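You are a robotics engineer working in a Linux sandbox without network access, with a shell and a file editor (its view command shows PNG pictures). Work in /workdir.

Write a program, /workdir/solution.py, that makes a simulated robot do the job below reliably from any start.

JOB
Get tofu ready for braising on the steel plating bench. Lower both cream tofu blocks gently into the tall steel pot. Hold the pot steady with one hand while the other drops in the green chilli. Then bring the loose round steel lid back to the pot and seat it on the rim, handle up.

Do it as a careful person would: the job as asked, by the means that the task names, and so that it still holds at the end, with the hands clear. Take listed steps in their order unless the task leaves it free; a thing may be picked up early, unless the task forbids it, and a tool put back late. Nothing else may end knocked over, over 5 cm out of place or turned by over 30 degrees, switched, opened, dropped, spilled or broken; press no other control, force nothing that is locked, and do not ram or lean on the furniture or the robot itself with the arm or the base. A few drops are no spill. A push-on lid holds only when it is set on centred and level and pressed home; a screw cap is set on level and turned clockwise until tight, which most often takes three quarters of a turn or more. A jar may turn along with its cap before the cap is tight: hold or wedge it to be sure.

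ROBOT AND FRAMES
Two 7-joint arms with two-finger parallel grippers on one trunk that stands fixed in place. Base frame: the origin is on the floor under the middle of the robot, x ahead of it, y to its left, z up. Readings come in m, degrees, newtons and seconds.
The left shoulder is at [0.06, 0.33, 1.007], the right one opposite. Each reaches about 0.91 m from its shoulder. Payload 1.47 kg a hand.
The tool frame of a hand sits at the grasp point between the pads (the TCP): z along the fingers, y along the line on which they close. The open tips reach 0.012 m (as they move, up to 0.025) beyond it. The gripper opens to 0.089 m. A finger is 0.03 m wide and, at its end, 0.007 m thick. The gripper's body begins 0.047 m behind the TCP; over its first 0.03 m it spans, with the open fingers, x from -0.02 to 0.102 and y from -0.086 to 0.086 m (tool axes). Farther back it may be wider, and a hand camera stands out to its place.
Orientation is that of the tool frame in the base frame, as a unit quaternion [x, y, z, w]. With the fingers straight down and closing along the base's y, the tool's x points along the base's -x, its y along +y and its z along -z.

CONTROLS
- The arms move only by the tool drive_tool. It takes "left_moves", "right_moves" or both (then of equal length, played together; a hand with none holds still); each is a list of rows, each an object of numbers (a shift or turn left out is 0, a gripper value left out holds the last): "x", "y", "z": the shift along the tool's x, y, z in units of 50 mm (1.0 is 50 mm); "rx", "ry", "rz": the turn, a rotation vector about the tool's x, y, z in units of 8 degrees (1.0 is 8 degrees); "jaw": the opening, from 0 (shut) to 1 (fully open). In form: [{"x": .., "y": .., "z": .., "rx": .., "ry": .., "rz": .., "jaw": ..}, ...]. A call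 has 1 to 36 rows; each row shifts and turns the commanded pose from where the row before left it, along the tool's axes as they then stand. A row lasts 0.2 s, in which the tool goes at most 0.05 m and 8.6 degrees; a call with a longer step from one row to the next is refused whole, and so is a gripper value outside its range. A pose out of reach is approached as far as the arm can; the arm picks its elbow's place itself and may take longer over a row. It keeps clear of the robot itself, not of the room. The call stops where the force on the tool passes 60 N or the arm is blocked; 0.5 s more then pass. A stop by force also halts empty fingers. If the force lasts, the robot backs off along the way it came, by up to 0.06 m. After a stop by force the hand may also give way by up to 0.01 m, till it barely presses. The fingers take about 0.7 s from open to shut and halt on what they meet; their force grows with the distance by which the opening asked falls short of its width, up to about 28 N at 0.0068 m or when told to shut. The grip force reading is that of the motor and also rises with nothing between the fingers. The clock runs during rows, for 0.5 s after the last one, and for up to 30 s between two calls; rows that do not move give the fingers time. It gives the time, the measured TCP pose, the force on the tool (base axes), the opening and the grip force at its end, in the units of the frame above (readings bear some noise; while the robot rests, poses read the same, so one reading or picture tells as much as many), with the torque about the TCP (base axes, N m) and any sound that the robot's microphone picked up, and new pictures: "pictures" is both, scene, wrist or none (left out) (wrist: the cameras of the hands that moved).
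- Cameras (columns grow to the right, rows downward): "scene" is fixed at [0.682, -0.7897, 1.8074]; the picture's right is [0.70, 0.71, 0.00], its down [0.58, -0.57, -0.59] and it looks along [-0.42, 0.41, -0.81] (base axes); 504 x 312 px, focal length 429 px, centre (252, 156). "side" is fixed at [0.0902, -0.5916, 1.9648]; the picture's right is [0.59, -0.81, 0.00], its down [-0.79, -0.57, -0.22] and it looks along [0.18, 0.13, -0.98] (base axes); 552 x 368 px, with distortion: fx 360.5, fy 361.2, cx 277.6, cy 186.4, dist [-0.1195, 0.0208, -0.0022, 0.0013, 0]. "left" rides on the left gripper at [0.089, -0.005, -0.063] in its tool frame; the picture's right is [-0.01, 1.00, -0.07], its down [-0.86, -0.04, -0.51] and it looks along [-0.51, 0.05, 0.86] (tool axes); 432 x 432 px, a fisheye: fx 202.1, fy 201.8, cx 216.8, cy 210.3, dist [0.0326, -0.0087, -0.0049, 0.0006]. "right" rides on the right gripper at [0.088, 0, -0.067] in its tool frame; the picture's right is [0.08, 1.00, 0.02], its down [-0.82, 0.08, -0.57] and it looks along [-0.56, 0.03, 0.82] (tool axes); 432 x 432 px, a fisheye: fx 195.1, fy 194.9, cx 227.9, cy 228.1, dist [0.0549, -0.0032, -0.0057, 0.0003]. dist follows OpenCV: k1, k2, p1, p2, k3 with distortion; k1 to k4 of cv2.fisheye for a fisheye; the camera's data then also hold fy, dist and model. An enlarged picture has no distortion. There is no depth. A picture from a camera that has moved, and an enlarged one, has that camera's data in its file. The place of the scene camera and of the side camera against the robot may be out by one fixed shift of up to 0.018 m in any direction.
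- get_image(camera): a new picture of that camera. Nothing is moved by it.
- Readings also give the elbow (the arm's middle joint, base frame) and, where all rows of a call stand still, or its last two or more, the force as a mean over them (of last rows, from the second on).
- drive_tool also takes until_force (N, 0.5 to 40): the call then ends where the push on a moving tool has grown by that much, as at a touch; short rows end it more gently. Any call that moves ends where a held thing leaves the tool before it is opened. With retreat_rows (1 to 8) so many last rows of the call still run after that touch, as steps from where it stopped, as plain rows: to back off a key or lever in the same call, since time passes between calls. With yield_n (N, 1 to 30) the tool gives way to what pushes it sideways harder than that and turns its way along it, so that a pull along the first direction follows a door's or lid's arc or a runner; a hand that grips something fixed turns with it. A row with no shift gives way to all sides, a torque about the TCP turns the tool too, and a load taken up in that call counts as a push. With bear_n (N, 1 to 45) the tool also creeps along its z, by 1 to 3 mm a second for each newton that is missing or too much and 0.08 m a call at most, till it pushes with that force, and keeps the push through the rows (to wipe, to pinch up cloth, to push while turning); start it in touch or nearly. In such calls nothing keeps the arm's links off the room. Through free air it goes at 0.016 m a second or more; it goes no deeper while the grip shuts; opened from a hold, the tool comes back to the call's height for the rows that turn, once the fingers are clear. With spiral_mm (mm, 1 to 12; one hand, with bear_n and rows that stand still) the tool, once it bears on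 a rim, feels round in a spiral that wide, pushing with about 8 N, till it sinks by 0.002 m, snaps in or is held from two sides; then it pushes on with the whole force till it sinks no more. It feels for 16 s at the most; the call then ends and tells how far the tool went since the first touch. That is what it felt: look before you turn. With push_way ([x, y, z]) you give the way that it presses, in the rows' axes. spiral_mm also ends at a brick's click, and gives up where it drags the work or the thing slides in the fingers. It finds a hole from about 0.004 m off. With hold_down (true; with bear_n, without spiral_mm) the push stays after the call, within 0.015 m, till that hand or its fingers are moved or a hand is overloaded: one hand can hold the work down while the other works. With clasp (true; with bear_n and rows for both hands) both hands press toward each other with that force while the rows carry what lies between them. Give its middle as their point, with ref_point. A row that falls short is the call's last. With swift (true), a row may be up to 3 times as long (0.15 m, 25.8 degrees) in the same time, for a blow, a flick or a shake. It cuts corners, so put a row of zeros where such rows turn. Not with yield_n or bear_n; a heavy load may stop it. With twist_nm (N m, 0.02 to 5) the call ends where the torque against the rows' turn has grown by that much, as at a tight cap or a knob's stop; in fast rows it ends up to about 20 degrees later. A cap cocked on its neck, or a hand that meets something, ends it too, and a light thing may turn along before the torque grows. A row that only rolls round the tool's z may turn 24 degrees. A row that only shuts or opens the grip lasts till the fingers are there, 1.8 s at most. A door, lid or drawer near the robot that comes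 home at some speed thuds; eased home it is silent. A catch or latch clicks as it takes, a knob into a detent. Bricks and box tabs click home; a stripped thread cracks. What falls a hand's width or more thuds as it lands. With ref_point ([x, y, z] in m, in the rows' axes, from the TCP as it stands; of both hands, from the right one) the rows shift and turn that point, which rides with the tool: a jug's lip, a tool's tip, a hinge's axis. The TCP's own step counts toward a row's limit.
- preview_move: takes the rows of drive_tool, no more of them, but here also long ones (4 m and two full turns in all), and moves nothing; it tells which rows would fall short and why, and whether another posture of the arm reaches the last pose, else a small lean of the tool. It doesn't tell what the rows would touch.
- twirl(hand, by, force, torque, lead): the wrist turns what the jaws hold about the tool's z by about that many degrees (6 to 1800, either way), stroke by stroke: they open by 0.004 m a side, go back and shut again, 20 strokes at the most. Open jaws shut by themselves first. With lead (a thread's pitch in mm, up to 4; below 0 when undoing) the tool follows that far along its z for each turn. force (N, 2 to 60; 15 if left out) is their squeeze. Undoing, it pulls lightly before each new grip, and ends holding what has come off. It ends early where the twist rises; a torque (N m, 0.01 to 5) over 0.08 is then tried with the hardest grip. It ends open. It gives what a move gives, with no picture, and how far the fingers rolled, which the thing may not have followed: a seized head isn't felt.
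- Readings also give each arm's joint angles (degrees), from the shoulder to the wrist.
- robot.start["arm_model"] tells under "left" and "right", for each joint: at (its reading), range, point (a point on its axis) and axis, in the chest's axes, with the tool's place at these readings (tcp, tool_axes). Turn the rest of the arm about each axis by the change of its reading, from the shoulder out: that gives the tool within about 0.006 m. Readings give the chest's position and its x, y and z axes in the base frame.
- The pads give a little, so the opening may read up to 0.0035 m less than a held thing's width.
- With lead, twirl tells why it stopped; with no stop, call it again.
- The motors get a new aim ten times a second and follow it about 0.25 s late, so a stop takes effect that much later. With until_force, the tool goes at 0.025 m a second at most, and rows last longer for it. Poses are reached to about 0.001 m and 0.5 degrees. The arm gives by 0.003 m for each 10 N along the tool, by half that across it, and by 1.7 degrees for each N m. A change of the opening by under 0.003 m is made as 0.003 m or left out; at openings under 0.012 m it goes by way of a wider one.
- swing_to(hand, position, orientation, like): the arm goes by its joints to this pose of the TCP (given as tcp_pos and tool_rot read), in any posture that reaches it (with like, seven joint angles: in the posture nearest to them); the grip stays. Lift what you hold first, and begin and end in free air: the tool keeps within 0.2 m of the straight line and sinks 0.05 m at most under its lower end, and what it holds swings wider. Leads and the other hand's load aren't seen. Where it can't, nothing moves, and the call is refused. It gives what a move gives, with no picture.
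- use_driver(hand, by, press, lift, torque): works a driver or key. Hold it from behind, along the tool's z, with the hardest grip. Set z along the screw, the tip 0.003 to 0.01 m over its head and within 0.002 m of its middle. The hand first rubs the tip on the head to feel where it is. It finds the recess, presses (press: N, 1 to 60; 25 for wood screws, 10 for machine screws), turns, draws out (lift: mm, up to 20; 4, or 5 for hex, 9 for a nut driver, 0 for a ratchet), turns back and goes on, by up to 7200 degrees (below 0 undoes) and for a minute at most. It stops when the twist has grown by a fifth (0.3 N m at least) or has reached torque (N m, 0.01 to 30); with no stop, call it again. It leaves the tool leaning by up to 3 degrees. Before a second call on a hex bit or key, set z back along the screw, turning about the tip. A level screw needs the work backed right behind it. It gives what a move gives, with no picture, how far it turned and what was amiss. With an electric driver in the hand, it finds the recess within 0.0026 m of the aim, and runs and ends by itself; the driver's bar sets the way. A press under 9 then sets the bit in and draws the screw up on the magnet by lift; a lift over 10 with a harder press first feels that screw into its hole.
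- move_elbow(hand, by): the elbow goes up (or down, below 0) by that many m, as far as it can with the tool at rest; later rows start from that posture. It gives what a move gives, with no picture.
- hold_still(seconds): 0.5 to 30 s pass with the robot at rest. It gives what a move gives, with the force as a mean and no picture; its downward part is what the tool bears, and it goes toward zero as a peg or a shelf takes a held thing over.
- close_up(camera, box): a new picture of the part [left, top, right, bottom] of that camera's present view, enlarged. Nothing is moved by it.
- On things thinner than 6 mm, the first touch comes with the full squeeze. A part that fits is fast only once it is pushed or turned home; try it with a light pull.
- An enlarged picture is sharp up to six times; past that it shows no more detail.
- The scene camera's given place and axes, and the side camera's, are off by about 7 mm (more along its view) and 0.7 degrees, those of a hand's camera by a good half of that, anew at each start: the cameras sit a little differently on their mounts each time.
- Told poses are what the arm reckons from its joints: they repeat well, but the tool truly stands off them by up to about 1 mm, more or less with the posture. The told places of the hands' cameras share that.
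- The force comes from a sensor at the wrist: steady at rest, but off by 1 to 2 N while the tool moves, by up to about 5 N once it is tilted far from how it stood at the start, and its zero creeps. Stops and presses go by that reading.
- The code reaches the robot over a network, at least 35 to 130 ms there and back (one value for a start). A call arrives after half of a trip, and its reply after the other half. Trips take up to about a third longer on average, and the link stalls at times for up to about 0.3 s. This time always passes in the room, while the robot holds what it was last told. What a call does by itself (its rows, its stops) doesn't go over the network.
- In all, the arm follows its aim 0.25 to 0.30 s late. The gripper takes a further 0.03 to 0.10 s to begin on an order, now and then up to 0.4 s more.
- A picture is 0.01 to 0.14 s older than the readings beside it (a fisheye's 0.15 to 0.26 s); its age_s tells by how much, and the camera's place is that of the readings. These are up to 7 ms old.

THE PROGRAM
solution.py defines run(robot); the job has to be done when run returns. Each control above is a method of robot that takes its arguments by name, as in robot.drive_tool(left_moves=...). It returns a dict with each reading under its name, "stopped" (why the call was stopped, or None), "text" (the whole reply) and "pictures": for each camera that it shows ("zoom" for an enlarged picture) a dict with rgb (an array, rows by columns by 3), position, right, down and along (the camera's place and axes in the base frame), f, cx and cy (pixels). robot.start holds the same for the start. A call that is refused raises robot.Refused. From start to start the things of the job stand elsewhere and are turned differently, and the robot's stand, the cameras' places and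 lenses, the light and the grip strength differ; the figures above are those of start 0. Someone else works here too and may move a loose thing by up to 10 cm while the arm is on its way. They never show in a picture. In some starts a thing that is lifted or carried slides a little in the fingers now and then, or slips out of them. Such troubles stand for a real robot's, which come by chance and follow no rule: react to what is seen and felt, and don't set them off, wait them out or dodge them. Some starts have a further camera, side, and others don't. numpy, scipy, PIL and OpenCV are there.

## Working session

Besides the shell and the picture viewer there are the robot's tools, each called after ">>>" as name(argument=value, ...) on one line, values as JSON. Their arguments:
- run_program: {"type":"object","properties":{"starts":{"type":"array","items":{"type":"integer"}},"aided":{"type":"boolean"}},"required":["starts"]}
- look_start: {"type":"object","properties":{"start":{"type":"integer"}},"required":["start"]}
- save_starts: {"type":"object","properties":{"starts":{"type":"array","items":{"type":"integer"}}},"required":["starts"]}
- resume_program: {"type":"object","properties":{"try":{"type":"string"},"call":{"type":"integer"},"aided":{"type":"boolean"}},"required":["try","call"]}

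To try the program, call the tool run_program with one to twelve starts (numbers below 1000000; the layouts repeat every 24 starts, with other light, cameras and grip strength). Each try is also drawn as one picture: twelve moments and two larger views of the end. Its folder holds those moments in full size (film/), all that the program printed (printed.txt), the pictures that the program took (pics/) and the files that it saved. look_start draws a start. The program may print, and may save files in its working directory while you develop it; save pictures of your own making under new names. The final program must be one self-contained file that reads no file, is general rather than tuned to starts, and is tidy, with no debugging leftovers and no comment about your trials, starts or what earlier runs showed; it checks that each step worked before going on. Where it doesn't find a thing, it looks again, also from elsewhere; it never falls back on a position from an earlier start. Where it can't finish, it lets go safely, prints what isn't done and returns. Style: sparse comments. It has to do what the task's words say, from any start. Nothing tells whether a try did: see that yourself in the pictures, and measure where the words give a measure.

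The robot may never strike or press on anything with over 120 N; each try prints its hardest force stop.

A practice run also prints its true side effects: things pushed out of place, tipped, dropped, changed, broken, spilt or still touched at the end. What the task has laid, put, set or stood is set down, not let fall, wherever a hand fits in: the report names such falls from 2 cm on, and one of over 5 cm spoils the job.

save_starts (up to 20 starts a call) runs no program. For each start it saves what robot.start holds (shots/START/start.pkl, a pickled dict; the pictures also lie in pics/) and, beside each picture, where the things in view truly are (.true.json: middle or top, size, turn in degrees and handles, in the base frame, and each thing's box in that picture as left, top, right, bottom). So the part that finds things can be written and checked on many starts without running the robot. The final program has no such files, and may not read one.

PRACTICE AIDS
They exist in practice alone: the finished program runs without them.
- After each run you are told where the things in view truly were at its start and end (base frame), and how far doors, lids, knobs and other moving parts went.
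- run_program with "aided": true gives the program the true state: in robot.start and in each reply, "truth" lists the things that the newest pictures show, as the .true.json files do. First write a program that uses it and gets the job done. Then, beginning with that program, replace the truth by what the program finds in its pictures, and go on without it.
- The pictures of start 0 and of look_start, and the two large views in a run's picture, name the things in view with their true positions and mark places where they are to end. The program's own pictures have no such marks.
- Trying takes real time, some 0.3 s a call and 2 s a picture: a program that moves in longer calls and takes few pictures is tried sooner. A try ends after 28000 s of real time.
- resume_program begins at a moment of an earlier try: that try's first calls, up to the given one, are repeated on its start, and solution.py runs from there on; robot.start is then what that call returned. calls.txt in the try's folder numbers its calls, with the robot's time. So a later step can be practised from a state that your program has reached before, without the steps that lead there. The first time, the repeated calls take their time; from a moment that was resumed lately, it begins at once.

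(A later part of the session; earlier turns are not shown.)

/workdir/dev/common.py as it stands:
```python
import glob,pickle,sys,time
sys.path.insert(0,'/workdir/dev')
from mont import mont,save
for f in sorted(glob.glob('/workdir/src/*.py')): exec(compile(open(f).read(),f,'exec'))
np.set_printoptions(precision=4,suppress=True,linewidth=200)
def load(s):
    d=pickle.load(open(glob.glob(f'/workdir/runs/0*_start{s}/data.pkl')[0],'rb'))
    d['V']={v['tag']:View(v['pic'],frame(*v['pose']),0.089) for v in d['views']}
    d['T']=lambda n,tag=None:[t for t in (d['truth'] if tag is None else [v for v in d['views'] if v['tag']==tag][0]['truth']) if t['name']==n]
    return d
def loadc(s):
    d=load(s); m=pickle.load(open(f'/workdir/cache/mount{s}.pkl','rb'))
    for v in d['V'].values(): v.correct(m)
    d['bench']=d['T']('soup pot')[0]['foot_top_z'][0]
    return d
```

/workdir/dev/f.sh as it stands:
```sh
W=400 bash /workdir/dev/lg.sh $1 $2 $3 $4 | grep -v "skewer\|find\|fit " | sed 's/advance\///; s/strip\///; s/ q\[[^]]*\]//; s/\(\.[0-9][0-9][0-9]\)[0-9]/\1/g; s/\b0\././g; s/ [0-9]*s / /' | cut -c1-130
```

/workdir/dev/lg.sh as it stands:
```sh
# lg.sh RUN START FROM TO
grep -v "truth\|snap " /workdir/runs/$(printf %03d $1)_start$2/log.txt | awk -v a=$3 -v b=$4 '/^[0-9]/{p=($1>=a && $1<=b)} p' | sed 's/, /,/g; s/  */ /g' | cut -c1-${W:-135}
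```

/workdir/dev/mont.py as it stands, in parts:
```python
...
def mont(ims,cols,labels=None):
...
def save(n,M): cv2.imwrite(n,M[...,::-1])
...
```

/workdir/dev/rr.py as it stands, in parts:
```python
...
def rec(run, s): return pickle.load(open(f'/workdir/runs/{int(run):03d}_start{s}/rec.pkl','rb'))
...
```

```bash
cd /workdir; awk '/^[0-9]/{c=$1" "$3} /truth/{match($0,/soup pot[^)]*\)/); s=substr($0,RSTART,RLENGTH); if(s!=p&&s!=""){print c, s; p=s}}' runs/117_start226/log.txt | head -5; grep -o "('pot', [^)]*)" runs/117_start226/log.txt | uniq -c; grep -n "snap\|'pot', .0.41[78], -0.47" runs/117_start226/log.txt | grep -B2 -A1 -m1 truth | cut -c1-80; bash dev/f.sh 117 238 300 368 | grep -v "NOROUTE\|recover" | cut -c1-120;  bash dev/f.sh 117 221 127 129 | cut -c1-120;  bash dev/f.sh 117 221 256 258 | cut -c1-120;  bash dev/f.sh 117 237 228 230 | cut -c1-120
```

```text
      5 ('pot', [0.418, -0.536, 0.903], 128.0)
     50 ('pot', [0.417, -0.475, 0.903], 126.0)
13:   snap 3 sweep
16:   snap 4 sweep
21:   truth [('block', [0.533, -0.396, 0.828], 0.842), ('pot', [0.417, -0.475, 0
22:   snap 5 take_stock/seek/inspect/look
300 pick/squeeze/jaw r[.645,-.064,.855] F[.2,-.4,-.5] g12.0/.0 
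301 pick/squeeze/jaw r[.645,-.064,.855] F[.2,-.4,-.5] g12.0/.0 
302 pick/squeeze/jaw r[.645,-.064,.855] F[.1,-.3,-.4] g10.9/.0 
303 pick/squeeze/jaw r[.645,-.064,.855] F[.1,-.5,-.5] g10.4/.0 
304 pick/squeeze/jaw r[.645,-.064,.855] F[.0,-.4,-.6] g10.4/.1 
305 pick/squeeze/jaw r[.646,-.064,.855] F[.2,-.4,-.5] g8.8/.1 
306 pick/squeeze/jaw r[.646,-.064,.855] F[.0,-.4,-.5] g9.6/.1 
307 pick/squeeze/jaw r[.646,-.064,.855] F[.2,-.5,-.3] g9.6/.1 
308 pick/squeeze/jaw r[.646,-.064,.855] F[.1,-.2,-.5] g9.6/.1 
309 pick/squeeze/jaw r[.646,-.064,.855] F[.1,-.3,-.4] g9.1/.1 
310 pick/squeeze/jaw r[.646,-.064,.855] F[.0,-.4,-.4] g8.3/.1 
311 pick/squeeze/jaw r[.645,-.064,.855] F[.2,-.3,.3] g6.8/.7 
312 pick/squeeze/jaw r[.645,-.064,.855] F[.1,-.3,.1] g6.8/.3 
313 pick/squeeze/jaw r[.645,-.064,.855] F[.2,-.4,-.1] g6.8/.4 
314 pick/squeeze/jaw r[.645,-.064,.856] F[.3,.0,.5] g5.7/1.0 
315 lift/move r[.645,-.065,.900] F[.0,-.4,-.6] g5.7/.1 
!!! Trying again,since the right hand is empty.
321 locate/inspect/look/travel r[.674,-.132,1.059] F[.2,-.4,.3] g9.1/.2 
325 pick/travel r[.648,-.071,.915] F[.3,-.4,-.5] g33.3/.1 
329 pick/move r[.649,-.072,.891] F[-.2,-.4,-.5] g33.3/.1 
330 pick/feel/move r[.649,-.071,.856] F[.2,-.2,-.4] g33.3/.1 
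331 pick/squeeze/jaw r[.649,-.071,.855] F[.2,-.4,-.4] g19.2/.1 
332 pick/squeeze/jaw r[.649,-.071,.855] F[.2,-.2,-.4] g19.2/.1 
333 pick/squeeze/jaw r[.649,-.071,.855] F[.0,-.4,-.5] g17.9/.0 
334 pick/squeeze/jaw r[.649,-.071,.855] F[.1,-.4,-.4] g17.9/.0 
335 pick/squeeze/jaw r[.649,-.071,.856] F[.1,-.4,-.5] g17.2/.0 
336 pick/squeeze/jaw r[.649,-.071,.856] F[.0,-.4,-.5] g17.2/.0 
337 pick/squeeze/jaw r[.649,-.071,.856] F[.1,-.5,-.4] g17.2/.1 
338 pick/squeeze/jaw r[.649,-.071,.856] F[.1,-.3,-.5] g16.1/.1 
339 pick/squeeze/jaw r[.649,-.071,.856] F[.0,-.5,-.5] g16.1/.0 
340 pick/squeeze/jaw r[.649,-.071,.856] F[.0,-.3,-.4] g15.1/.1 
341 pick/squeeze/jaw r[.649,-.071,.856] F[.1,-.4,-.4] g15.1/.0 
342 pick/squeeze/jaw r[.649,-.071,.856] F[.1,-.3,-.5] g15.1/.1 
343 pick/squeeze/jaw r[.649,-.071,.856] F[.2,-.3,-.5] g14.0/.0 
344 pick/squeeze/jaw r[.649,-.071,.856] F[.1,-.3,-.4] g14.0/.2 
345 pick/squeeze/jaw r[.649,-.071,.856] F[.2,-.3,-.5] g13.3/.1 
346 pick/squeeze/jaw r[.649,-.071,.856] F[.1,-.4,-.5] g13.3/.0 
347 pick/squeeze/jaw r[.649,-.071,.856] F[.0,-.3,-.5] g13.3/.0 
348 pick/squeeze/jaw r[.649,-.071,.856] F[.1,-.3,-.5] g12.0/.0 
349 pick/squeeze/jaw r[.649,-.071,.856] F[.0,-.5,-.5] g12.0/.0 
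350 pick/squeeze/jaw r[.649,-.071,.856] F[.0,-.4,-.4] g11.2/.2 
351 pick/squeeze/jaw r[.649,-.071,.856] F[.3,-.4,-.4] g11.2/.1 
352 pick/squeeze/jaw r[.649,-.071,.856] F[.1,-.5,-.5] g11.2/.1 
353 pick/squeeze/jaw r[.649,-.071,.856] F[.1,-.4,-.5] g9.9/.0 
354 pick/squeeze/jaw r[.649,-.071,.856] F[.2,-.4,-.4] g9.9/.0 
355 pick/squeeze/jaw r[.649,-.071,.856] F[.2,-.4,-.5] g9.9/.0 
356 pick/squeeze/jaw r[.649,-.071,.856] F[.2,-.4,-.4] g8.3/.0 
357 pick/squeeze/jaw r[.649,-.071,.856] F[.1,-.4,-.4] g8.8/.1 
358 pick/squeeze/jaw r[.649,-.071,.856] F[.1,-.4,-.5] g8.1/.1 
359 pick/squeeze/jaw r[.649,-.071,.856] F[.0,-.4,-.3] g7.5/.0 
360 pick/squeeze/jaw r[.649,-.071,.856] F[.1,-.4,-.4] g7.5/.1 
361 pick/squeeze/jaw r[.649,-.071,.856] F[.1,-.5,-.2] g7.3/.1 
362 pick/squeeze/jaw r[.649,-.071,.856] F[.0,-.4,-.5] g6.8/1.7 
363 lift/move r[.648,-.072,.901] F[.3,-.8,-.2] g6.5/.1 
!!! Trying again,since the right hand is empty.
127 withdraw/move l[.612,-.037,.931] F[-.7,-.1,-.9] g55.2/.0 
128 withdraw/park/travel l[.331,.332,1.246] F[-.1,.8,-.2] g55.2/.1 
129 lift/move r[.636,-.199,.935] F[-.7,.2,.0] g0.0/22.8 the held thing left the tool
!!! Trying again,since the right hand lost what it held.
256 pick/jaw r[.114,-.615,.855] F[-.4,-.3,.1] g7.5/28.1 
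257 lift/move r[.115,-.614,.900] F[-.2,-.1,-2.9] g7.5/27.4 
258 seat_lid/travel r[.113,-.615,.995] F[.1,.0,.0] g0.0/21.1 the held thing left the tool
!!! Trying again,since the right hand lost what it held.
228 pick/jaw r[-.064,-.523,.872] F[.0,-.3,.5] g7.7/27.8 
229 lift/move r[-.065,-.523,.917] F[.0,-.2,-1.1] g7.7/27.9 
230 seat_lid/travel r[-.065,-.523,1.002] F[-.4,-.1,.6] g0.0/22.9 the held thing left the tool
!!! Trying again,since the right hand lost what it held.
```

```bash
cd /workdir; grep "chilli" runs/117_start238/log.txt | sed "s/.*\(('chilli[^)]*)\).*/\1/" | uniq | cut -c1-170 | tail -22; bash dev/f.sh 117 238 367 420 | grep "squeeze\|lift" | cut -c1-100 | tail -4; cd dev; python3 - <<'E'
from rr import *
r=rec(117,238); ks=[k for k,s in enumerate(r['snaps']) if s['where']=='pick'][:3]
ims=[cv2.resize(r['snaps'][k+d]['pics'][1]['rgb'],(300,300)) for d in(-1,0) for k in ks]
save('/workdir/v/a.png',mont(ims,3,['']*6))
E
```

```text
('chilli', [0.694, -0.07, 0.835], 177.0)
   fit chilli [ 0.693  -0.0681  0.8249] y176 =1.82 d [-1.  -0.1  0. ] s0.950
('chilli', [0.694, -0.07, 0.835], 177.0)
   fit chilli [ 0.6946 -0.0675  0.8249] y176 =1.84 d [0.5 0.6 0. ] s0.950
('chilli', [0.694, -0.07, 0.835], 177.0)
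   find chilli [ 0.6938 -0.0679  0.8249] y177 =1.92 | [ 0.7439 -0.1733  0.8249] y18 =0.90
('chilli', [0.694, -0.07, 0.835], 177.0)
   fit chilli [ 0.6884 -0.0666  0.8249] y176 =1.80 d [-5.4  1.3  0. ] s0.950
('chilli', [0.7, -0.071, 0.831], -179.0)
   snap 40 lift/check_grip/chilli_in_hand
('chilli', [0.7, -0.071, 0.831], -179.0)
   find chilli [ 0.68   -0.0722  0.8249] y179 =1.43 | [ 0.7466 -0.1726  0.8249] y18 =0.89
('chilli', [0.7, -0.071, 0.831], -179.0)
   fit chilli [ 0.6799 -0.0719  0.8249] y179 =1.32 d [-0.2  0.3  0. ] s0.950
('chilli', [0.7, -0.074, 0.831], -174.0)
   snap 43 lift/check_grip/chilli_in_hand
('chilli', [0.7, -0.074, 0.831], -174.0)
   find chilli [ 0.6943 -0.0753  0.8249] y-2 =1.41 | [ 0.7633 -0.2041  0.8249] y31 =0.90
('chilli', [0.7, -0.074, 0.831], -174.0)
   fit chilli [ 0.6933 -0.0754  0.8249] y358 =1.37 d [-1. -0.  0.] s0.950
('chilli', [0.337, -0.489, 1.087], -110.0)
('chilli', [0.423, -0.395, 0.839], 162.0)
399 pick/squeeze/jaw r[.657,-.074,.856] F[.0,-.9,-.7] g10.9/.0 
400 pick/squeeze/jaw r[.657,-.074,.856] F[-.1,-.8,-.6] g11.2/.5 
401 pick/squeeze/jaw r[.657,-.074,.856] F[-.1,-.8,-.7] g10.9/1.7 
402 lift/move r[.657,-.074,.900] F[.1,-.6,-.4] g10.9/1.3 
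```

View /workdir/v/a.png

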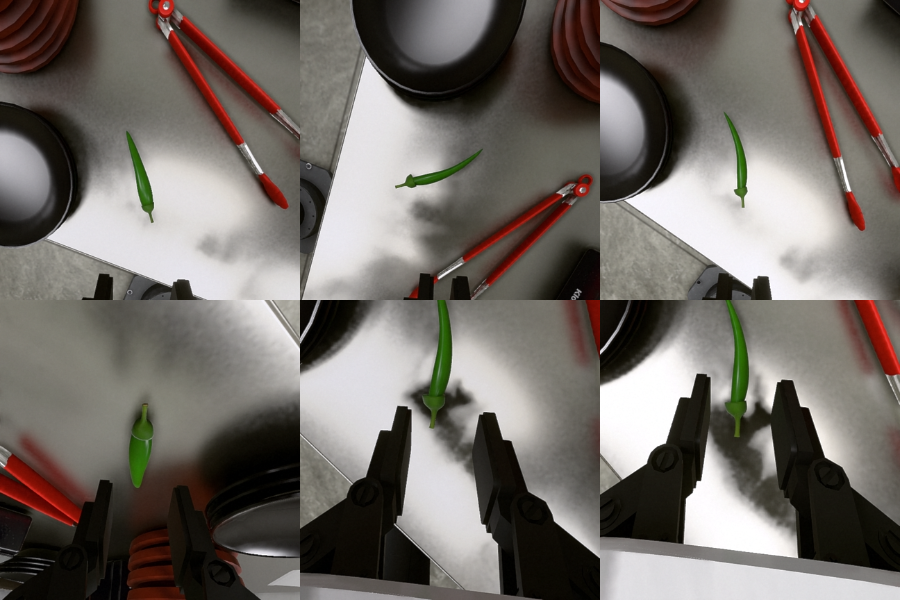

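```bash
cd /workdir; bash dev/f.sh 117 238 276 300 | grep -v "NOROUTE\|recover" | sed 's/pick.squeeze.jaw //' | cut -c1-110; ls runs | grep "^03[2-6]\|^041" | tr '\n' ' '; cat runs/041*/printed.txt | cut -c1-600 | head -20
```

```text
276 pick/travel r[.645,-.064,.916] F[.3,-.4,-.5] g32.8/.0 
280 pick/move r[.645,-.065,.891] F[.0,-.7,-.5] g32.8/.0 
281 pick/feel/move r[.646,-.064,.855] F[-.1,-.6,-.2] g32.8/.1 
282 r[.646,-.064,.855] F[-.1,-.6,-.1] g18.7/.0 
283 r[.646,-.064,.855] F[-.1,-.7,-.2] g18.7/.0 
284 r[.646,-.064,.855] F[.0,-.7,-.3] g17.7/.1 
285 r[.646,-.064,.855] F[.0,-.6,-.2] g17.7/.0 
286 r[.646,-.064,.855] F[-.1,-.6,-.3] g17.7/.1 
287 r[.646,-.064,.855] F[.0,-.6,-.3] g16.9/.0 
288 r[.646,-.064,.855] F[-.2,-.8,.1] g16.9/.0 
289 r[.646,-.064,.855] F[.1,-.8,-.2] g16.1/.0 
290 r[.646,-.064,.855] F[-.3,-.7,.0] g16.1/.0 
291 r[.646,-.064,.855] F[-.2,-.7,-.2] g16.1/.2 
292 r[.646,-.064,.855] F[-.1,-.6,-.2] g14.8/.0 
293 r[.646,-.064,.855] F[.1,-.5,-.7] g14.8/.1 
294 r[.645,-.064,.855] F[.1,-.3,-.6] g14.0/.0 
295 r[.645,-.064,.855] F[.1,-.3,-.5] g14.0/.0 
296 r[.645,-.064,.855] F[.1,-.5,-.4] g14.0/.2 
297 r[.645,-.064,.855] F[.2,-.4,-.4] g12.7/.1 
298 r[.645,-.064,.855] F[.1,-.3,-.3] g12.7/.1 
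299 r[.645,-.064,.855] F[.3,-.5,-.4] g12.0/.0 
300 r[.645,-.064,.855] F[.2,-.4,-.5] g12.0/.0 
032_start18 033_start18 034_start18 035_start18 036_start18 041_start5 19.5 19.6/0.1>0.0 | 19.3/0.1>0.1 | 19.3/0.1>0.1 0.8s | 19.3/0.1>0.2 0.8s
19.2 19.3/0.2>0.1 | 19.3/0.0>0.0 | 19.3/0.0>0.0 0.9s | 19.3/0.0>0.2 0.9s
18.9 18.8/0.1>0.0 | 18.8/0.0>0.1 | 18.8/0.1>0.0 0.9s | 18.8/0.0>0.1 1.1s
18.6 18.8/0.0>0.1 | 18.8/0.2>0.0 | 18.8/0.1>0.0 1.1s | 18.8/0.2>0.1 0.8s
18.3 18.5/0.1>0.0 | 17.6/0.1>0.1 | 17.9/0.0>0.1 0.8s | 17.9/0.1>0.0 1.1s
18.0 17.9/0.1>0.1 | 17.9/0.1>0.0 | 17.9/0.1>0.2 1.1s | 17.9/0.1>0.0 1.1s
17.7 17.9/0.0>0.0 | 17.9/0.2>0.0 | 17.9/0.1>0.1 1.1s | 17.9/0.0>0.2 0.8s
17.4 17.6/1.1>1.3 | 17.6/0.6>0.1 | 17.6/0.0>0.4 1.1s | 17.6/0.1>0.1 1.1s
17.1 17.6/1.0>1.4 | 17.6/0.6>1.1 | 17.6/1.7>1.3 1.0s | 17.6/0.5>0.4 1.1s
16.8 17.6/1.9>1.5 | 17.6/1.9>1.8 | 17.6/2.2>2.0 1.1s | 17.6/2.3>2.1 1.1s
16.5 17.6/1.1>2.0 | 17.6/2.2>1.7 | 17.6/2.1>1.9 1.1s | 17.6/1.9>2.0 1.1s
16.2 17.6/2.0>1.9 | 17.6/2.1>2.0 | 17.6/1.8>2.3 0.8s | 17.6/2.3>2.4 1.1s
15.9 17.6/2.4>2.3 | 17.6/2.9>3.0 | 17.6/3.0>3.1 1.6s | 17.6/2.1>1.8 1.6s
15.6 17.6/3.3>3.8 | 17.6/4.6>5.1 | 17.6/5.7>5.3 1.1s | 17.6/8.0>4.7 1.0s
17.6/4.2
17.6/4.0
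17.6/4.3
```

```bash
cd /workdir; ls; wc -l src/*.py; cat src/76_chilli.py src/71_pot.py
```

```text
__pycache__
bak
cache
dev
pics
runs
shots
solution.py
src
start0
v
  142 src/10_base.py
  137 src/15_hand.py
  169 src/20_view.py
  207 src/30_things.py
  170 src/40_find.py
  235 src/50_arm.py
  242 src/60_room.py
  148 src/70_grips.py
   46 src/71_pot.py
  286 src/72_tongs.py
  167 src/74_tofu.py
  129 src/76_chilli.py
   45 src/78_lid.py
   16 src/90_run.py
 2139 total

# ---------------------------------------------------------------- the chilli

def chilli_grips(chilli):
    way, tilt, roll, along = choices([0, 180], [0, 12, 25, 40, -10, -20], [0, 10, -10, 20, -20], np.arange(-0.02, 0.041, 0.01))
    width = 2 * Chilli.RADIUS * chilli.scale
    tips = xyz(along, 0, low_tips(tilt, roll, width + 0.01) - 0.001)
    cost = 25 * np.abs(along - 0.02) + np.abs(tilt) / 40 + np.abs(roll) / 15
    return fingertips(tips, pointing_down(way, tilt, roll), width), cost, width


def barely_pinched(forces):
    """The chilli doesn't give, and the jaws would crush it a few steps after their first touch."""
    return forces[-1] > (0.5 if max(forces[-4:-2]) > 0.25 else 1.1)


def handle_grips():
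    """Poses in the pot's frame that pinch the wire of either handle, and what each costs."""
    x, y, z = Pot.EAR
    wires = np.array([(x, 0, 0), (x, 0.018, 0), (x, -0.018, 0), (0.102, y, 90), (0.102, -y, -90)])
    k, side, slope, skew, flip = choices(np.arange(len(wires)), [0, 180], np.radians([0, 15, 30, 45, 60]),
                                         np.radians([0, 20, -20, 40, -40, 60, -60]), [1, -1])
    out, along = heading(wires[k, 2]), heading(wires[k, 2] + 90)
    c, s = np.cos(slope)[:, None], np.sin(slope)[:, None]
    fingers = np.sin(skew)[:, None] * along - np.cos(skew)[:, None] * (c * out + s * UP)
    closing = flip[:, None] * (c * UP - s * out)
    poses = fingertips(xyz(wires[k, 0], wires[k, 1], z) + 0.013 * fingers,
                       np.stack([np.cross(closing, fingers), closing, fingers], -1), 0.01)
    return frame(R=turn(np.outer(np.radians(side), UP))) @ poses, 0.1 * k + slope / 4 + np.abs(skew) / 2


def drop_poses(room, pot):
    """Poses with the chilli in the middle of the pot and as deep as the hand fits, the best first."""
    arm = room.near
    yaw, tilt, depth = choices(np.arange(0, 360, 20), [0, 10, 20], np.arange(0.04, 0.091, 0.01))
    R = pointing_down(yaw, tilt)
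    middle = (arm.load.min(0) + arm.load.max(0)) / 2
    poses = frame(pot.rim - np.outer(depth, UP) - R @ middle, R)
    walls, obstacles = [OpenPot(**vars(pot))], arm.obstacles(room.pot)
    found = ranked(30 * (0.09 - depth), in_turn(
        lambda some: tight(arm.hand_room(poses[some], 0.028, walls, arm.load), 0.002, 0.006),
        lambda some: arm.penalty(poses[some], 0.028, obstacles, 0.12)))
    return (poses[k] for _, k in found)


def plan_hold(room, pot):
    """The far hand's grips on a handle that leave the near arm its room, the best first."""
    near, far = room.near, room.far
    poses, cost = handle_grips()
    poses[:, :3, 3] += (pot.scale - 1) * poses[:, :3, 3]
    poses = pot.pose @ poses
    obstacles = [thing for thing in room.things() if thing is not room.pot] + [OpenPot(**vars(pot))]
    away = azimuth(pot.foot - near.chain.shoulder)
    obstacles += [near.shape(frame(pot.rim + z * UP, pointing_down(away, 10)), 0.02) for z in (-0.06, 0.06)]
    found = ranked(cost, in_turn(lambda some: far.penalty(poses[some], 0.03, obstacles, 0),
                                 lambda some: far.penalty(poses[some] @ frame(-0.06 * UP), 0.03, obstacles) / 2))
    return ((total, poses[k]) for total, k in found)


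def holding_place(room):
    """The nearest pose to which the pot can be slid so that the far hand reaches a handle with ease."""
    near, far, pot = room.near, room.far, room.pot
    spots, spot_costs = pot_spots(room)
    k, swing = choices(np.arange(len(spots)), np.arange(-75, 76, 25))
    ears = spots[k, None] + Pot.EAR[0] * heading(pot.yaw + swing[:, None] + [-25, 0, 25, 155, 180, 205]) + Pot.EAR[2] * UP
    cost = (spot_costs[k] + np.abs(swing) / 100
            + tight(0.9 - norm(ears - far.chain.shoulder).min(1), 0, 0.15) + tight(room.bench.distance(ears).min(1), 0.01, 0.04)
            + tight(rod_distance(near.chain.shoulder, far.chain.shoulder, spots[k] + 0.15 * UP), 0.08, 0.2)
            + tight(norm(ears - near.chain.shoulder).min(1), 0.11, 0.15))
    places = [replace(pot, foot=spots[k[i]], yaw=pot.yaw + swing[i]) for i in range(len(k))]
    found = ranked(cost, lambda some: [next(plan_hold(room, places[i]), [np.inf])[0] / 3 for i in some], 4)
    return places[few(found, 1, "hold the pot")[0][1]].pose


def hold_pot(room):
    """Grips a handle with the far hand, while the near hand waits beside the pot and watches it."""
    far, pot = room.far, room.pot
    for _ in range(3):
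        room.locate(pot, azimuth(far.chain.shoulder - pot.foot) - 40 * far.chain.outward)
        poses = [pose for _, pose in few(plan_hold(room, pot), 5, "hold the pot")]
        pose = poses[far.travel(*[pose @ frame(-0.06 * UP) for pose in poses], gap=0.03)]
        if room.agrees(pot, room.snap(pot.rim, 0.17)[1:], 0.7):
            blocked = far.feel(pose, 3) and far.miss(pose) > 0.008
            far.jaw(0.03 * blocked)
            if blocked or not far.grips_something():
                raise Trouble("the fingers missed the pot's handle")
            return
        far.withdraw(0.03)
    raise Trouble("the pot keeps moving")


def drop_in(room):
    near, far, pot = room.near, room.far, room.pot
    poses = few(drop_poses(room, pot), 8, "reach into the pot")
    pose = poses[near.travel(*[over_rim(room, pose) for pose in poses])]
    near.check_grip()
    near.feel(pose, 2)
    if carried(near.pose, near.load)[:, 2].max() > pot.rim[2] - 0.01 or not far.grips_something():
        raise Trouble("the chilli doesn't go into the held pot")
    let_go(near, 0.028, pot.rim[2] + 0.06 - near.pose[2, 3])
    far.withdraw(0.03)


def chilli_into_pot(room):
    near, pot, chilli = room.near, room.pot, room.chilli
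    holds = 0

    def green(view):
        return view.green(level_grid(pot.place(0.02 * UP), 0.07, 0.001)).sum() > 60

    for _ in range(12):
        with recovering(room):
            if landed_in_pot(room, chilli, green):
                room.chilli = None
                return restore(room, pot, slide_pot, 0.018)
            if holds > 2 or next(plan_hold(room, pot), [np.inf])[0] > 5:
                holds = 0
                slide_pot(room, holding_place(room))
                room.locate(pot)
            else:
                room.locate(chilli)
                grip, = few(grips(near, chilli, *chilli_grips(chilli), (0.016, 0.008)), 1, "take the chilli")
                pick(room, chilli, grip, np.arange(grip.width + 0.002, 0.006, -0.0004), barely_pinched)
                lift(near)
                holds += 1
                hold_pot(room)
                drop_in(room)
    raise Trouble("every try went wrong")


# ---------------------------------------------------------------- shifting the pot

def pot_spots(room):
    """Places to which the pot can be slid in a straight line, and what each costs."""
    pot = room.pot
    spots = room.spots(pot.foot, 0.3, 0.07, [pot])
    ways = np.linspace(pot.foot, spots, 8)
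    room_on_way = np.min([thing.distance(ways) for thing in room.things() if thing is not pot], axis=0)
    spots = spots[room_on_way.min(0) > min(0.095, room_on_way[0, 0] - 0.003)]
    return spots, 6 * norm(spots - pot.foot) + tight(room.bench.room(spots), 0.07, 0.095)


def slide_pot(room, target):
    """Draws the pot over the bench by its rim."""
    arm, pot = room.near, room.pot
    yaw, side, tilt = choices(np.arange(0, 360, 15), [90, -90], [0, 15])
    tips = pot.scale * (Pot.RADIUS - 0.002) * heading(yaw) + (pot.scale * Pot.HEIGHT - 0.028) * UP
    poses = fingertips(tips, pointing_down(yaw + side, tilt), 0.006)
    cost = np.abs(wrap(yaw + pot.yaw - azimuth(target[:3, 3] - pot.foot), 180)) / 60 + tilt / 40
    cost += arm.penalty(target @ poses, 0.03, arm.obstacles(pot))
    grip, = few(grips(arm, pot, poses, cost, 0.006, (0.024,)), 1, "take the pot")
    path = straight(pot.pose, target, 0.004) @ inv(pot.pose) @ grip.pose
    pick(room, pot, grip)
    room.homes.setdefault(pot, pot.pose)
    try:
        arm.follow(path, until_force=20)
    finally:
        let_go(arm, grip.opening)



def make_way(room, thing, plan, limit):
    """Slides the pot away from a thing, if that makes a plan for it cheaper than limit. A plan begins with its cost."""
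    pot, tried, found = room.pot, [room.pot.foot], []
    spots, cost = pot_spots(room)
    for k in np.argsort(cost - 4 * norm(spots - thing.foot)):
        if len(found) < 3 and len(tried) < 9 and norm(spots[k] - tried).min() > 0.045:
            tried.append(spots[k])
            room.pot = replace(pot, foot=spots[k])
            found += [(there[0] + 3 * cost[k], k) for there in [plan()] if there and there[0] < limit]
    room.pot = pot
    if found:
        slide_pot(room, replace(pot, foot=spots[min(found)[1]]).pose)
        room.locate(pot)
    return bool(found)
```

```bash
cd /workdir; cat src/74_tofu.py src/78_lid.py src/90_run.py
```

```text
# ---------------------------------------------------------------- the tofu

SQUEEZES = np.arange(0.0035, 0.013, 0.001)
POT_TILT, POT_OFFSET = 10, 0.022
CRAMPED = 6.5


def tipping_grips(block):
    """Slanted grips on a flat block's width, from which it can be turned onto its end."""
    yaw, tilt, ahead = choices([0, 180], [50, 45, 55, 40, -30, -22], [0.002, -0.007, 0.011])
    tips = (np.sign(tilt) * ahead)[:, None] * heading(yaw) + np.outer(low_tips(tilt), UP)
    width = block.size[1] * block.scale
    return fingertips(tips, pointing_down(yaw, tilt), width), 30 * np.abs(ahead - 0.002) + 0.4 * (tilt < 0), width


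def plain_grips(block, lengthwise):
    yaw, tilt, roll, ahead = choices([90 * lengthwise, 180 + 90 * lengthwise], [0, 15, 30, -15], [0, 10, -10],
                                     [0, 0.01, -0.01, 0.02, -0.02])
    width = block.size[0 if lengthwise else 1] * block.scale
    tips = ahead[:, None] * heading(yaw) + np.outer(low_tips(tilt, roll, width + 0.014), UP)
    cost = 40 * np.abs(ahead) + np.abs(tilt) / 100 + np.abs(roll) / 15 + 0.2 * lengthwise
    return fingertips(tips, pointing_down(yaw, tilt, roll), width), cost, width


def top_grips(block):
    """Grips on the top of an upright block's thin sides."""
    yaw = np.array([0, 180])
    width = block.size[1] * block.scale
    tips = -0.006 * (block.size == Block.ON_END) * heading(yaw) + (block.size[2] * block.scale - 0.019) * UP
    return fingertips(tips, pointing_down(yaw, POT_TILT), width), np.zeros(2), width


def plan_place(room, block, grip, size):
    """The best places to put the block down in that attitude, such that its next grip fits there."""
    arm, obstacles = room.near, room.near.obstacles(block)
    hold = inv(block.pose) @ grip.pose
    if size != block.size:
        upright = turn(np.pi / 2 * UP) @ turn([0, np.copysign(np.pi / 2, hold[0, 2]), 0])
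        hold = frame(size[2] * block.scale / 2 * UP, upright) @ frame(-block.size[2] * block.scale / 2 * UP) @ hold
    after = replace(block, size=size)
    nexts, next_costs, width = tipping_grips(after) if size == Block.FLAT else top_grips(after)
    nexts = nexts[next_costs == 0][::2] if size == Block.FLAT else nexts
    spots = room.spots(block.foot, 0.35, 0.05, [block])
    k, yaw = choices(np.arange(len(spots)), np.arange(0, 360, 15))
    stands = frame(spots[k], turn(np.outer(np.radians(yaw), UP)))
    poses = stands @ hold
    cost = (2 * norm(spots[k] - block.foot) + tight(room.free(spots[k], [block]), 0.05, 0.08)
            + np.abs(wrap(azimuth(poses[:, :3, 1]) - azimuth(grip.pose[:3, 1]))) / 300)
    found = ranked(cost, in_turn(
        lambda some: arm.penalty(poses[some], grip.opening, obstacles),
        lambda some: np.min([arm.penalty(stands[some] @ pose, width + 0.014, obstacles) for pose in nexts], axis=0)))
    found = list(itertools.islice(found, 30))[::5]
    afters = [replace(after, foot=spots[k[best]], yaw=yaw[best]) for _, best in found]
    return found and (grip.cost + found[0][0], grip, [after.pose @ hold for after in afters], afters)


def best_move(room, block, reluctance):
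    """A plan to stand a flat block on its end or, where the hand has no room for its next grip, to move a block."""
    arm, plans = room.near, []
    flat = block.size == Block.FLAT
    if flat:
        for grip in itertools.islice(grips(arm, block, *tipping_grips(block)), 4):
            plans += filter(None, [plan_place(room, block, grip, Block.ON_END)])
            if plans and plans[-1][0] < grip.cost + 1:
                break
    if not plans or min(plan[0] for plan in plans) > reluctance:
        families = [plain_grips(block, False), plain_grips(block, True)]
        options = heapq.merge(*[grips(arm, block, *family) for family in families], key=lambda grip: grip.cost)
        moves = filter(None, (plan_place(room, block, grip, block.size) for grip in itertools.islice(options, 3)))
        plans += [(cost + reluctance - 1, *rest) for cost, *rest in itertools.islice(moves, 1)]
    return min(plans, key=lambda plan: plan[0], default=None)


def rearrange(room, block, grip, poses, afters):
    pick(room, block, grip, grip.width - SQUEEZES)
    lift(room.near)
    block.become(afters[set_down(room.near, poses, grip.opening)])


def lower(room, block, grip, taken):
    """Lowers an upright block onto the pot's floor, away from the places already taken."""
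    arm, pot = room.near, room.pot
    pick(room, block, grip, grip.width - SQUEEZES)
    lift(arm)
    blocked = []

    def plan():
        yaw = np.arange(0, 360, 10)
        poses = frame(pot.rim + POT_OFFSET * heading(yaw), pointing_down(yaw, POT_TILT))
        poses[:, 2, 3] += pot.foot[2] + Pot.FLOOR - carried(poses[0], arm.load)[:, 2].min()
        cost = arm.penalty(poses, arm.gap, arm.obstacles(pot), 0.2)
        for place in taken:
            cost = cost + tight(np.abs(wrap(yaw - azimuth(place) - pot.yaw)), 110, 200)
        for way in blocked:
            cost = cost + (np.abs(wrap(yaw - way)) < 15)
        order = np.argsort(cost if taken else cost + np.minimum(np.roll(cost, 18), 2))
        return few(poses[order[np.isfinite(cost[order])]], 6, "reach into the pot")

    for attempt in range(3):
        pose = hover_over_pot(room, plan)
        hover = arm.pose
        arm.feel(raised(pose, -0.008), 1.5)
        arm.check_grip()
        if arm.pose[2, 3] < pose[2, 3] + 0.018 or attempt == 2:
            break
        blocked.append(azimuth(pose[:3, 0]))
        arm.move(hover, 0.02)
    if arm.pose[2, 3] > pot.rim[2] - 0.02:
        raise Trouble("the tofu doesn't go into the pot")
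    let_go(arm, grip.width + 0.004, pot.rim[2] + 0.06 - arm.pose[2, 3])


def advance(room, block, taken, tries):
    """Takes a block one step on: off the tongs, onto its end, or into the pot."""
    tongs, views = room.tongs, room.locate(block)
    if tongs and tongs.distance(block.middle) < 0.1 and not room.spot(tongs, views, 0.06):
        room.locate(tongs)
    depth, _, entry, _ = skewer(tongs, block) if tongs else (-1, 0, 0, 0)
    at_tip = entry > Tongs.TIP
    caught = depth > 0 and not tries[strip] if at_tip else depth > -0.005
    if caught:
        room.homes.setdefault(tongs, tongs.pose)
        if depth < 0.006 and not at_tip and tries[nudge_tongs] <= tries[strip]:
            nudge_tongs(room, block)
            tries[nudge_tongs] += 1
            return
        if tries[strip] == 3:
            raise Hopeless("a tofu block is stuck fast on the tongs")
        step, plan = strip, functools.partial(best_strip, room, block)
    else:
        grip = block.size != Block.FLAT and next(grips(room.near, block, *top_grips(block)), None)
        if grip:
            return lower(room, block, grip, taken)
        step, plan = rearrange, functools.partial(best_move, room, block, 2 + tries[rearrange])
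    cost, *how = plan() or [np.inf]
    if cost > CRAMPED * (1 + tries[make_way]) and make_way(room, block, plan, cost - 1.5):
        tries[make_way] += 1
    elif how:
        step(room, block, *how)
        tries[step] += 1
    else:
        raise Blocked("there is no room to work on the tofu")


def tofu_into_pot(room):
    pot, tongs = room.pot, room.tongs
    taken, tries = [], collections.defaultdict(collections.Counter)

    def one_more(view):
        inside = [block for block, score in find(Block(), [view], pot.place(Pot.FLOOR * UP), 0.06) if score > 0.55]
        taken[:] = [pot.local(block.foot) for block in inside] or [pot.local(room.blocks[0].foot)]
        return len(inside) + len(room.blocks) > 2

    room.blocks.sort(key=lambda block: -tongs.distance(block.middle) if tongs else 0)
    for _ in range(24):
        block = room.blocks[0]
        with recovering(room):
            if landed_in_pot(room, block, one_more):
                room.blocks.remove(block)
                if room.blocks:
                    continue
                restore(room, tongs, carry_tongs, 0.03)
                return restore(room, pot, slide_pot, 0.018)
            advance(room, block, taken, tries[block])
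    raise Trouble("every try went wrong")


# ---------------------------------------------------------------- the lid

def lid_grips(lid):
    way, tilt, roll, along = choices([0, 180], [0, 15, 30, -15], [0, 12, -12], [0, 0.012, -0.012])
    R = pointing_down(way, tilt, roll)
    tips = xyz(along, 0, Lid.BAR_HEIGHT * lid.scale) + 0.016 * R[..., 2]
    return fingertips(tips, R, 0.009), 40 * np.abs(along) + np.abs(tilt) / 60 + np.abs(roll) / 20, 0.009


def seat_lid(room):
    """Lowers the held lid onto the rim, with the camera over a handle to see that the pot is still there."""
    arm, pot, lid = room.near, room.pot, room.lid
    for _ in range(3):
        yaw = np.arange(0, 360, 10)
        poses = frame(pot.rim, turn(np.outer(np.radians(yaw), UP))) @ inv(arm.held[lid])
        cost = np.abs(wrap(azimuth(poses[:, :3, 0]) - pot.yaw, 180)) / 40
        found = ranked(cost, lambda some: arm.penalty(poses[some], 0.03, arm.obstacles()))
        poses = [poses[k] for _, k in few(found, 8, "seat the lid")]
        pose = poses[arm.travel(*[raised(pose, 0.03) for pose in poses])]
        arm.check_grip()
        views = room.snap(pot.rim + 0.08 * pose[:3, 0], 0.2)
        if room.agrees(pot, views, 0.5):
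            arm.feel(raised(pose, -0.008), 4)
            let_go(arm, 0.03)
            lid.foot = pot.rim
            return
        room.locate(pot)
    raise Trouble("the pot keeps moving")


def lid_onto_pot(room):
    arm, pot, lid = room.near, room.pot, room.lid
    for _ in range(7):
        with recovering(room):
            if norm(lid.foot - pot.foot) < Pot.RADIUS:
                lid.foot = at_height(lid.foot, pot.rim[2])
            room.locate(lid)
            if norm(lid.foot - pot.rim) < 0.005:
                return
            pick(room, lid, *few(grips(arm, lid, *lid_grips(lid), (0.02, 0.012)), 1, "take the lid"))
            lift(arm)
            seat_lid(room)
    raise Trouble("every try went wrong")


def run(robot):
    room = Room(robot)
    steps = [("both tofu blocks into the pot", tofu_into_pot),
             ("the chilli into the held pot", chilli_into_pot),
             ("the lid onto the pot", lid_onto_pot)]
    try:
        room.survey()
        while steps:
            steps[0][1](room)
            steps.pop(0)
    except (Trouble, robot.Refused) as trouble:
        print(f"Stopped, since {trouble}. Not done: {'; '.join(name for name, _ in steps)}.")
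    clear_hands(room)
    with contextlib.suppress(Trouble):
        room.near.park()
```

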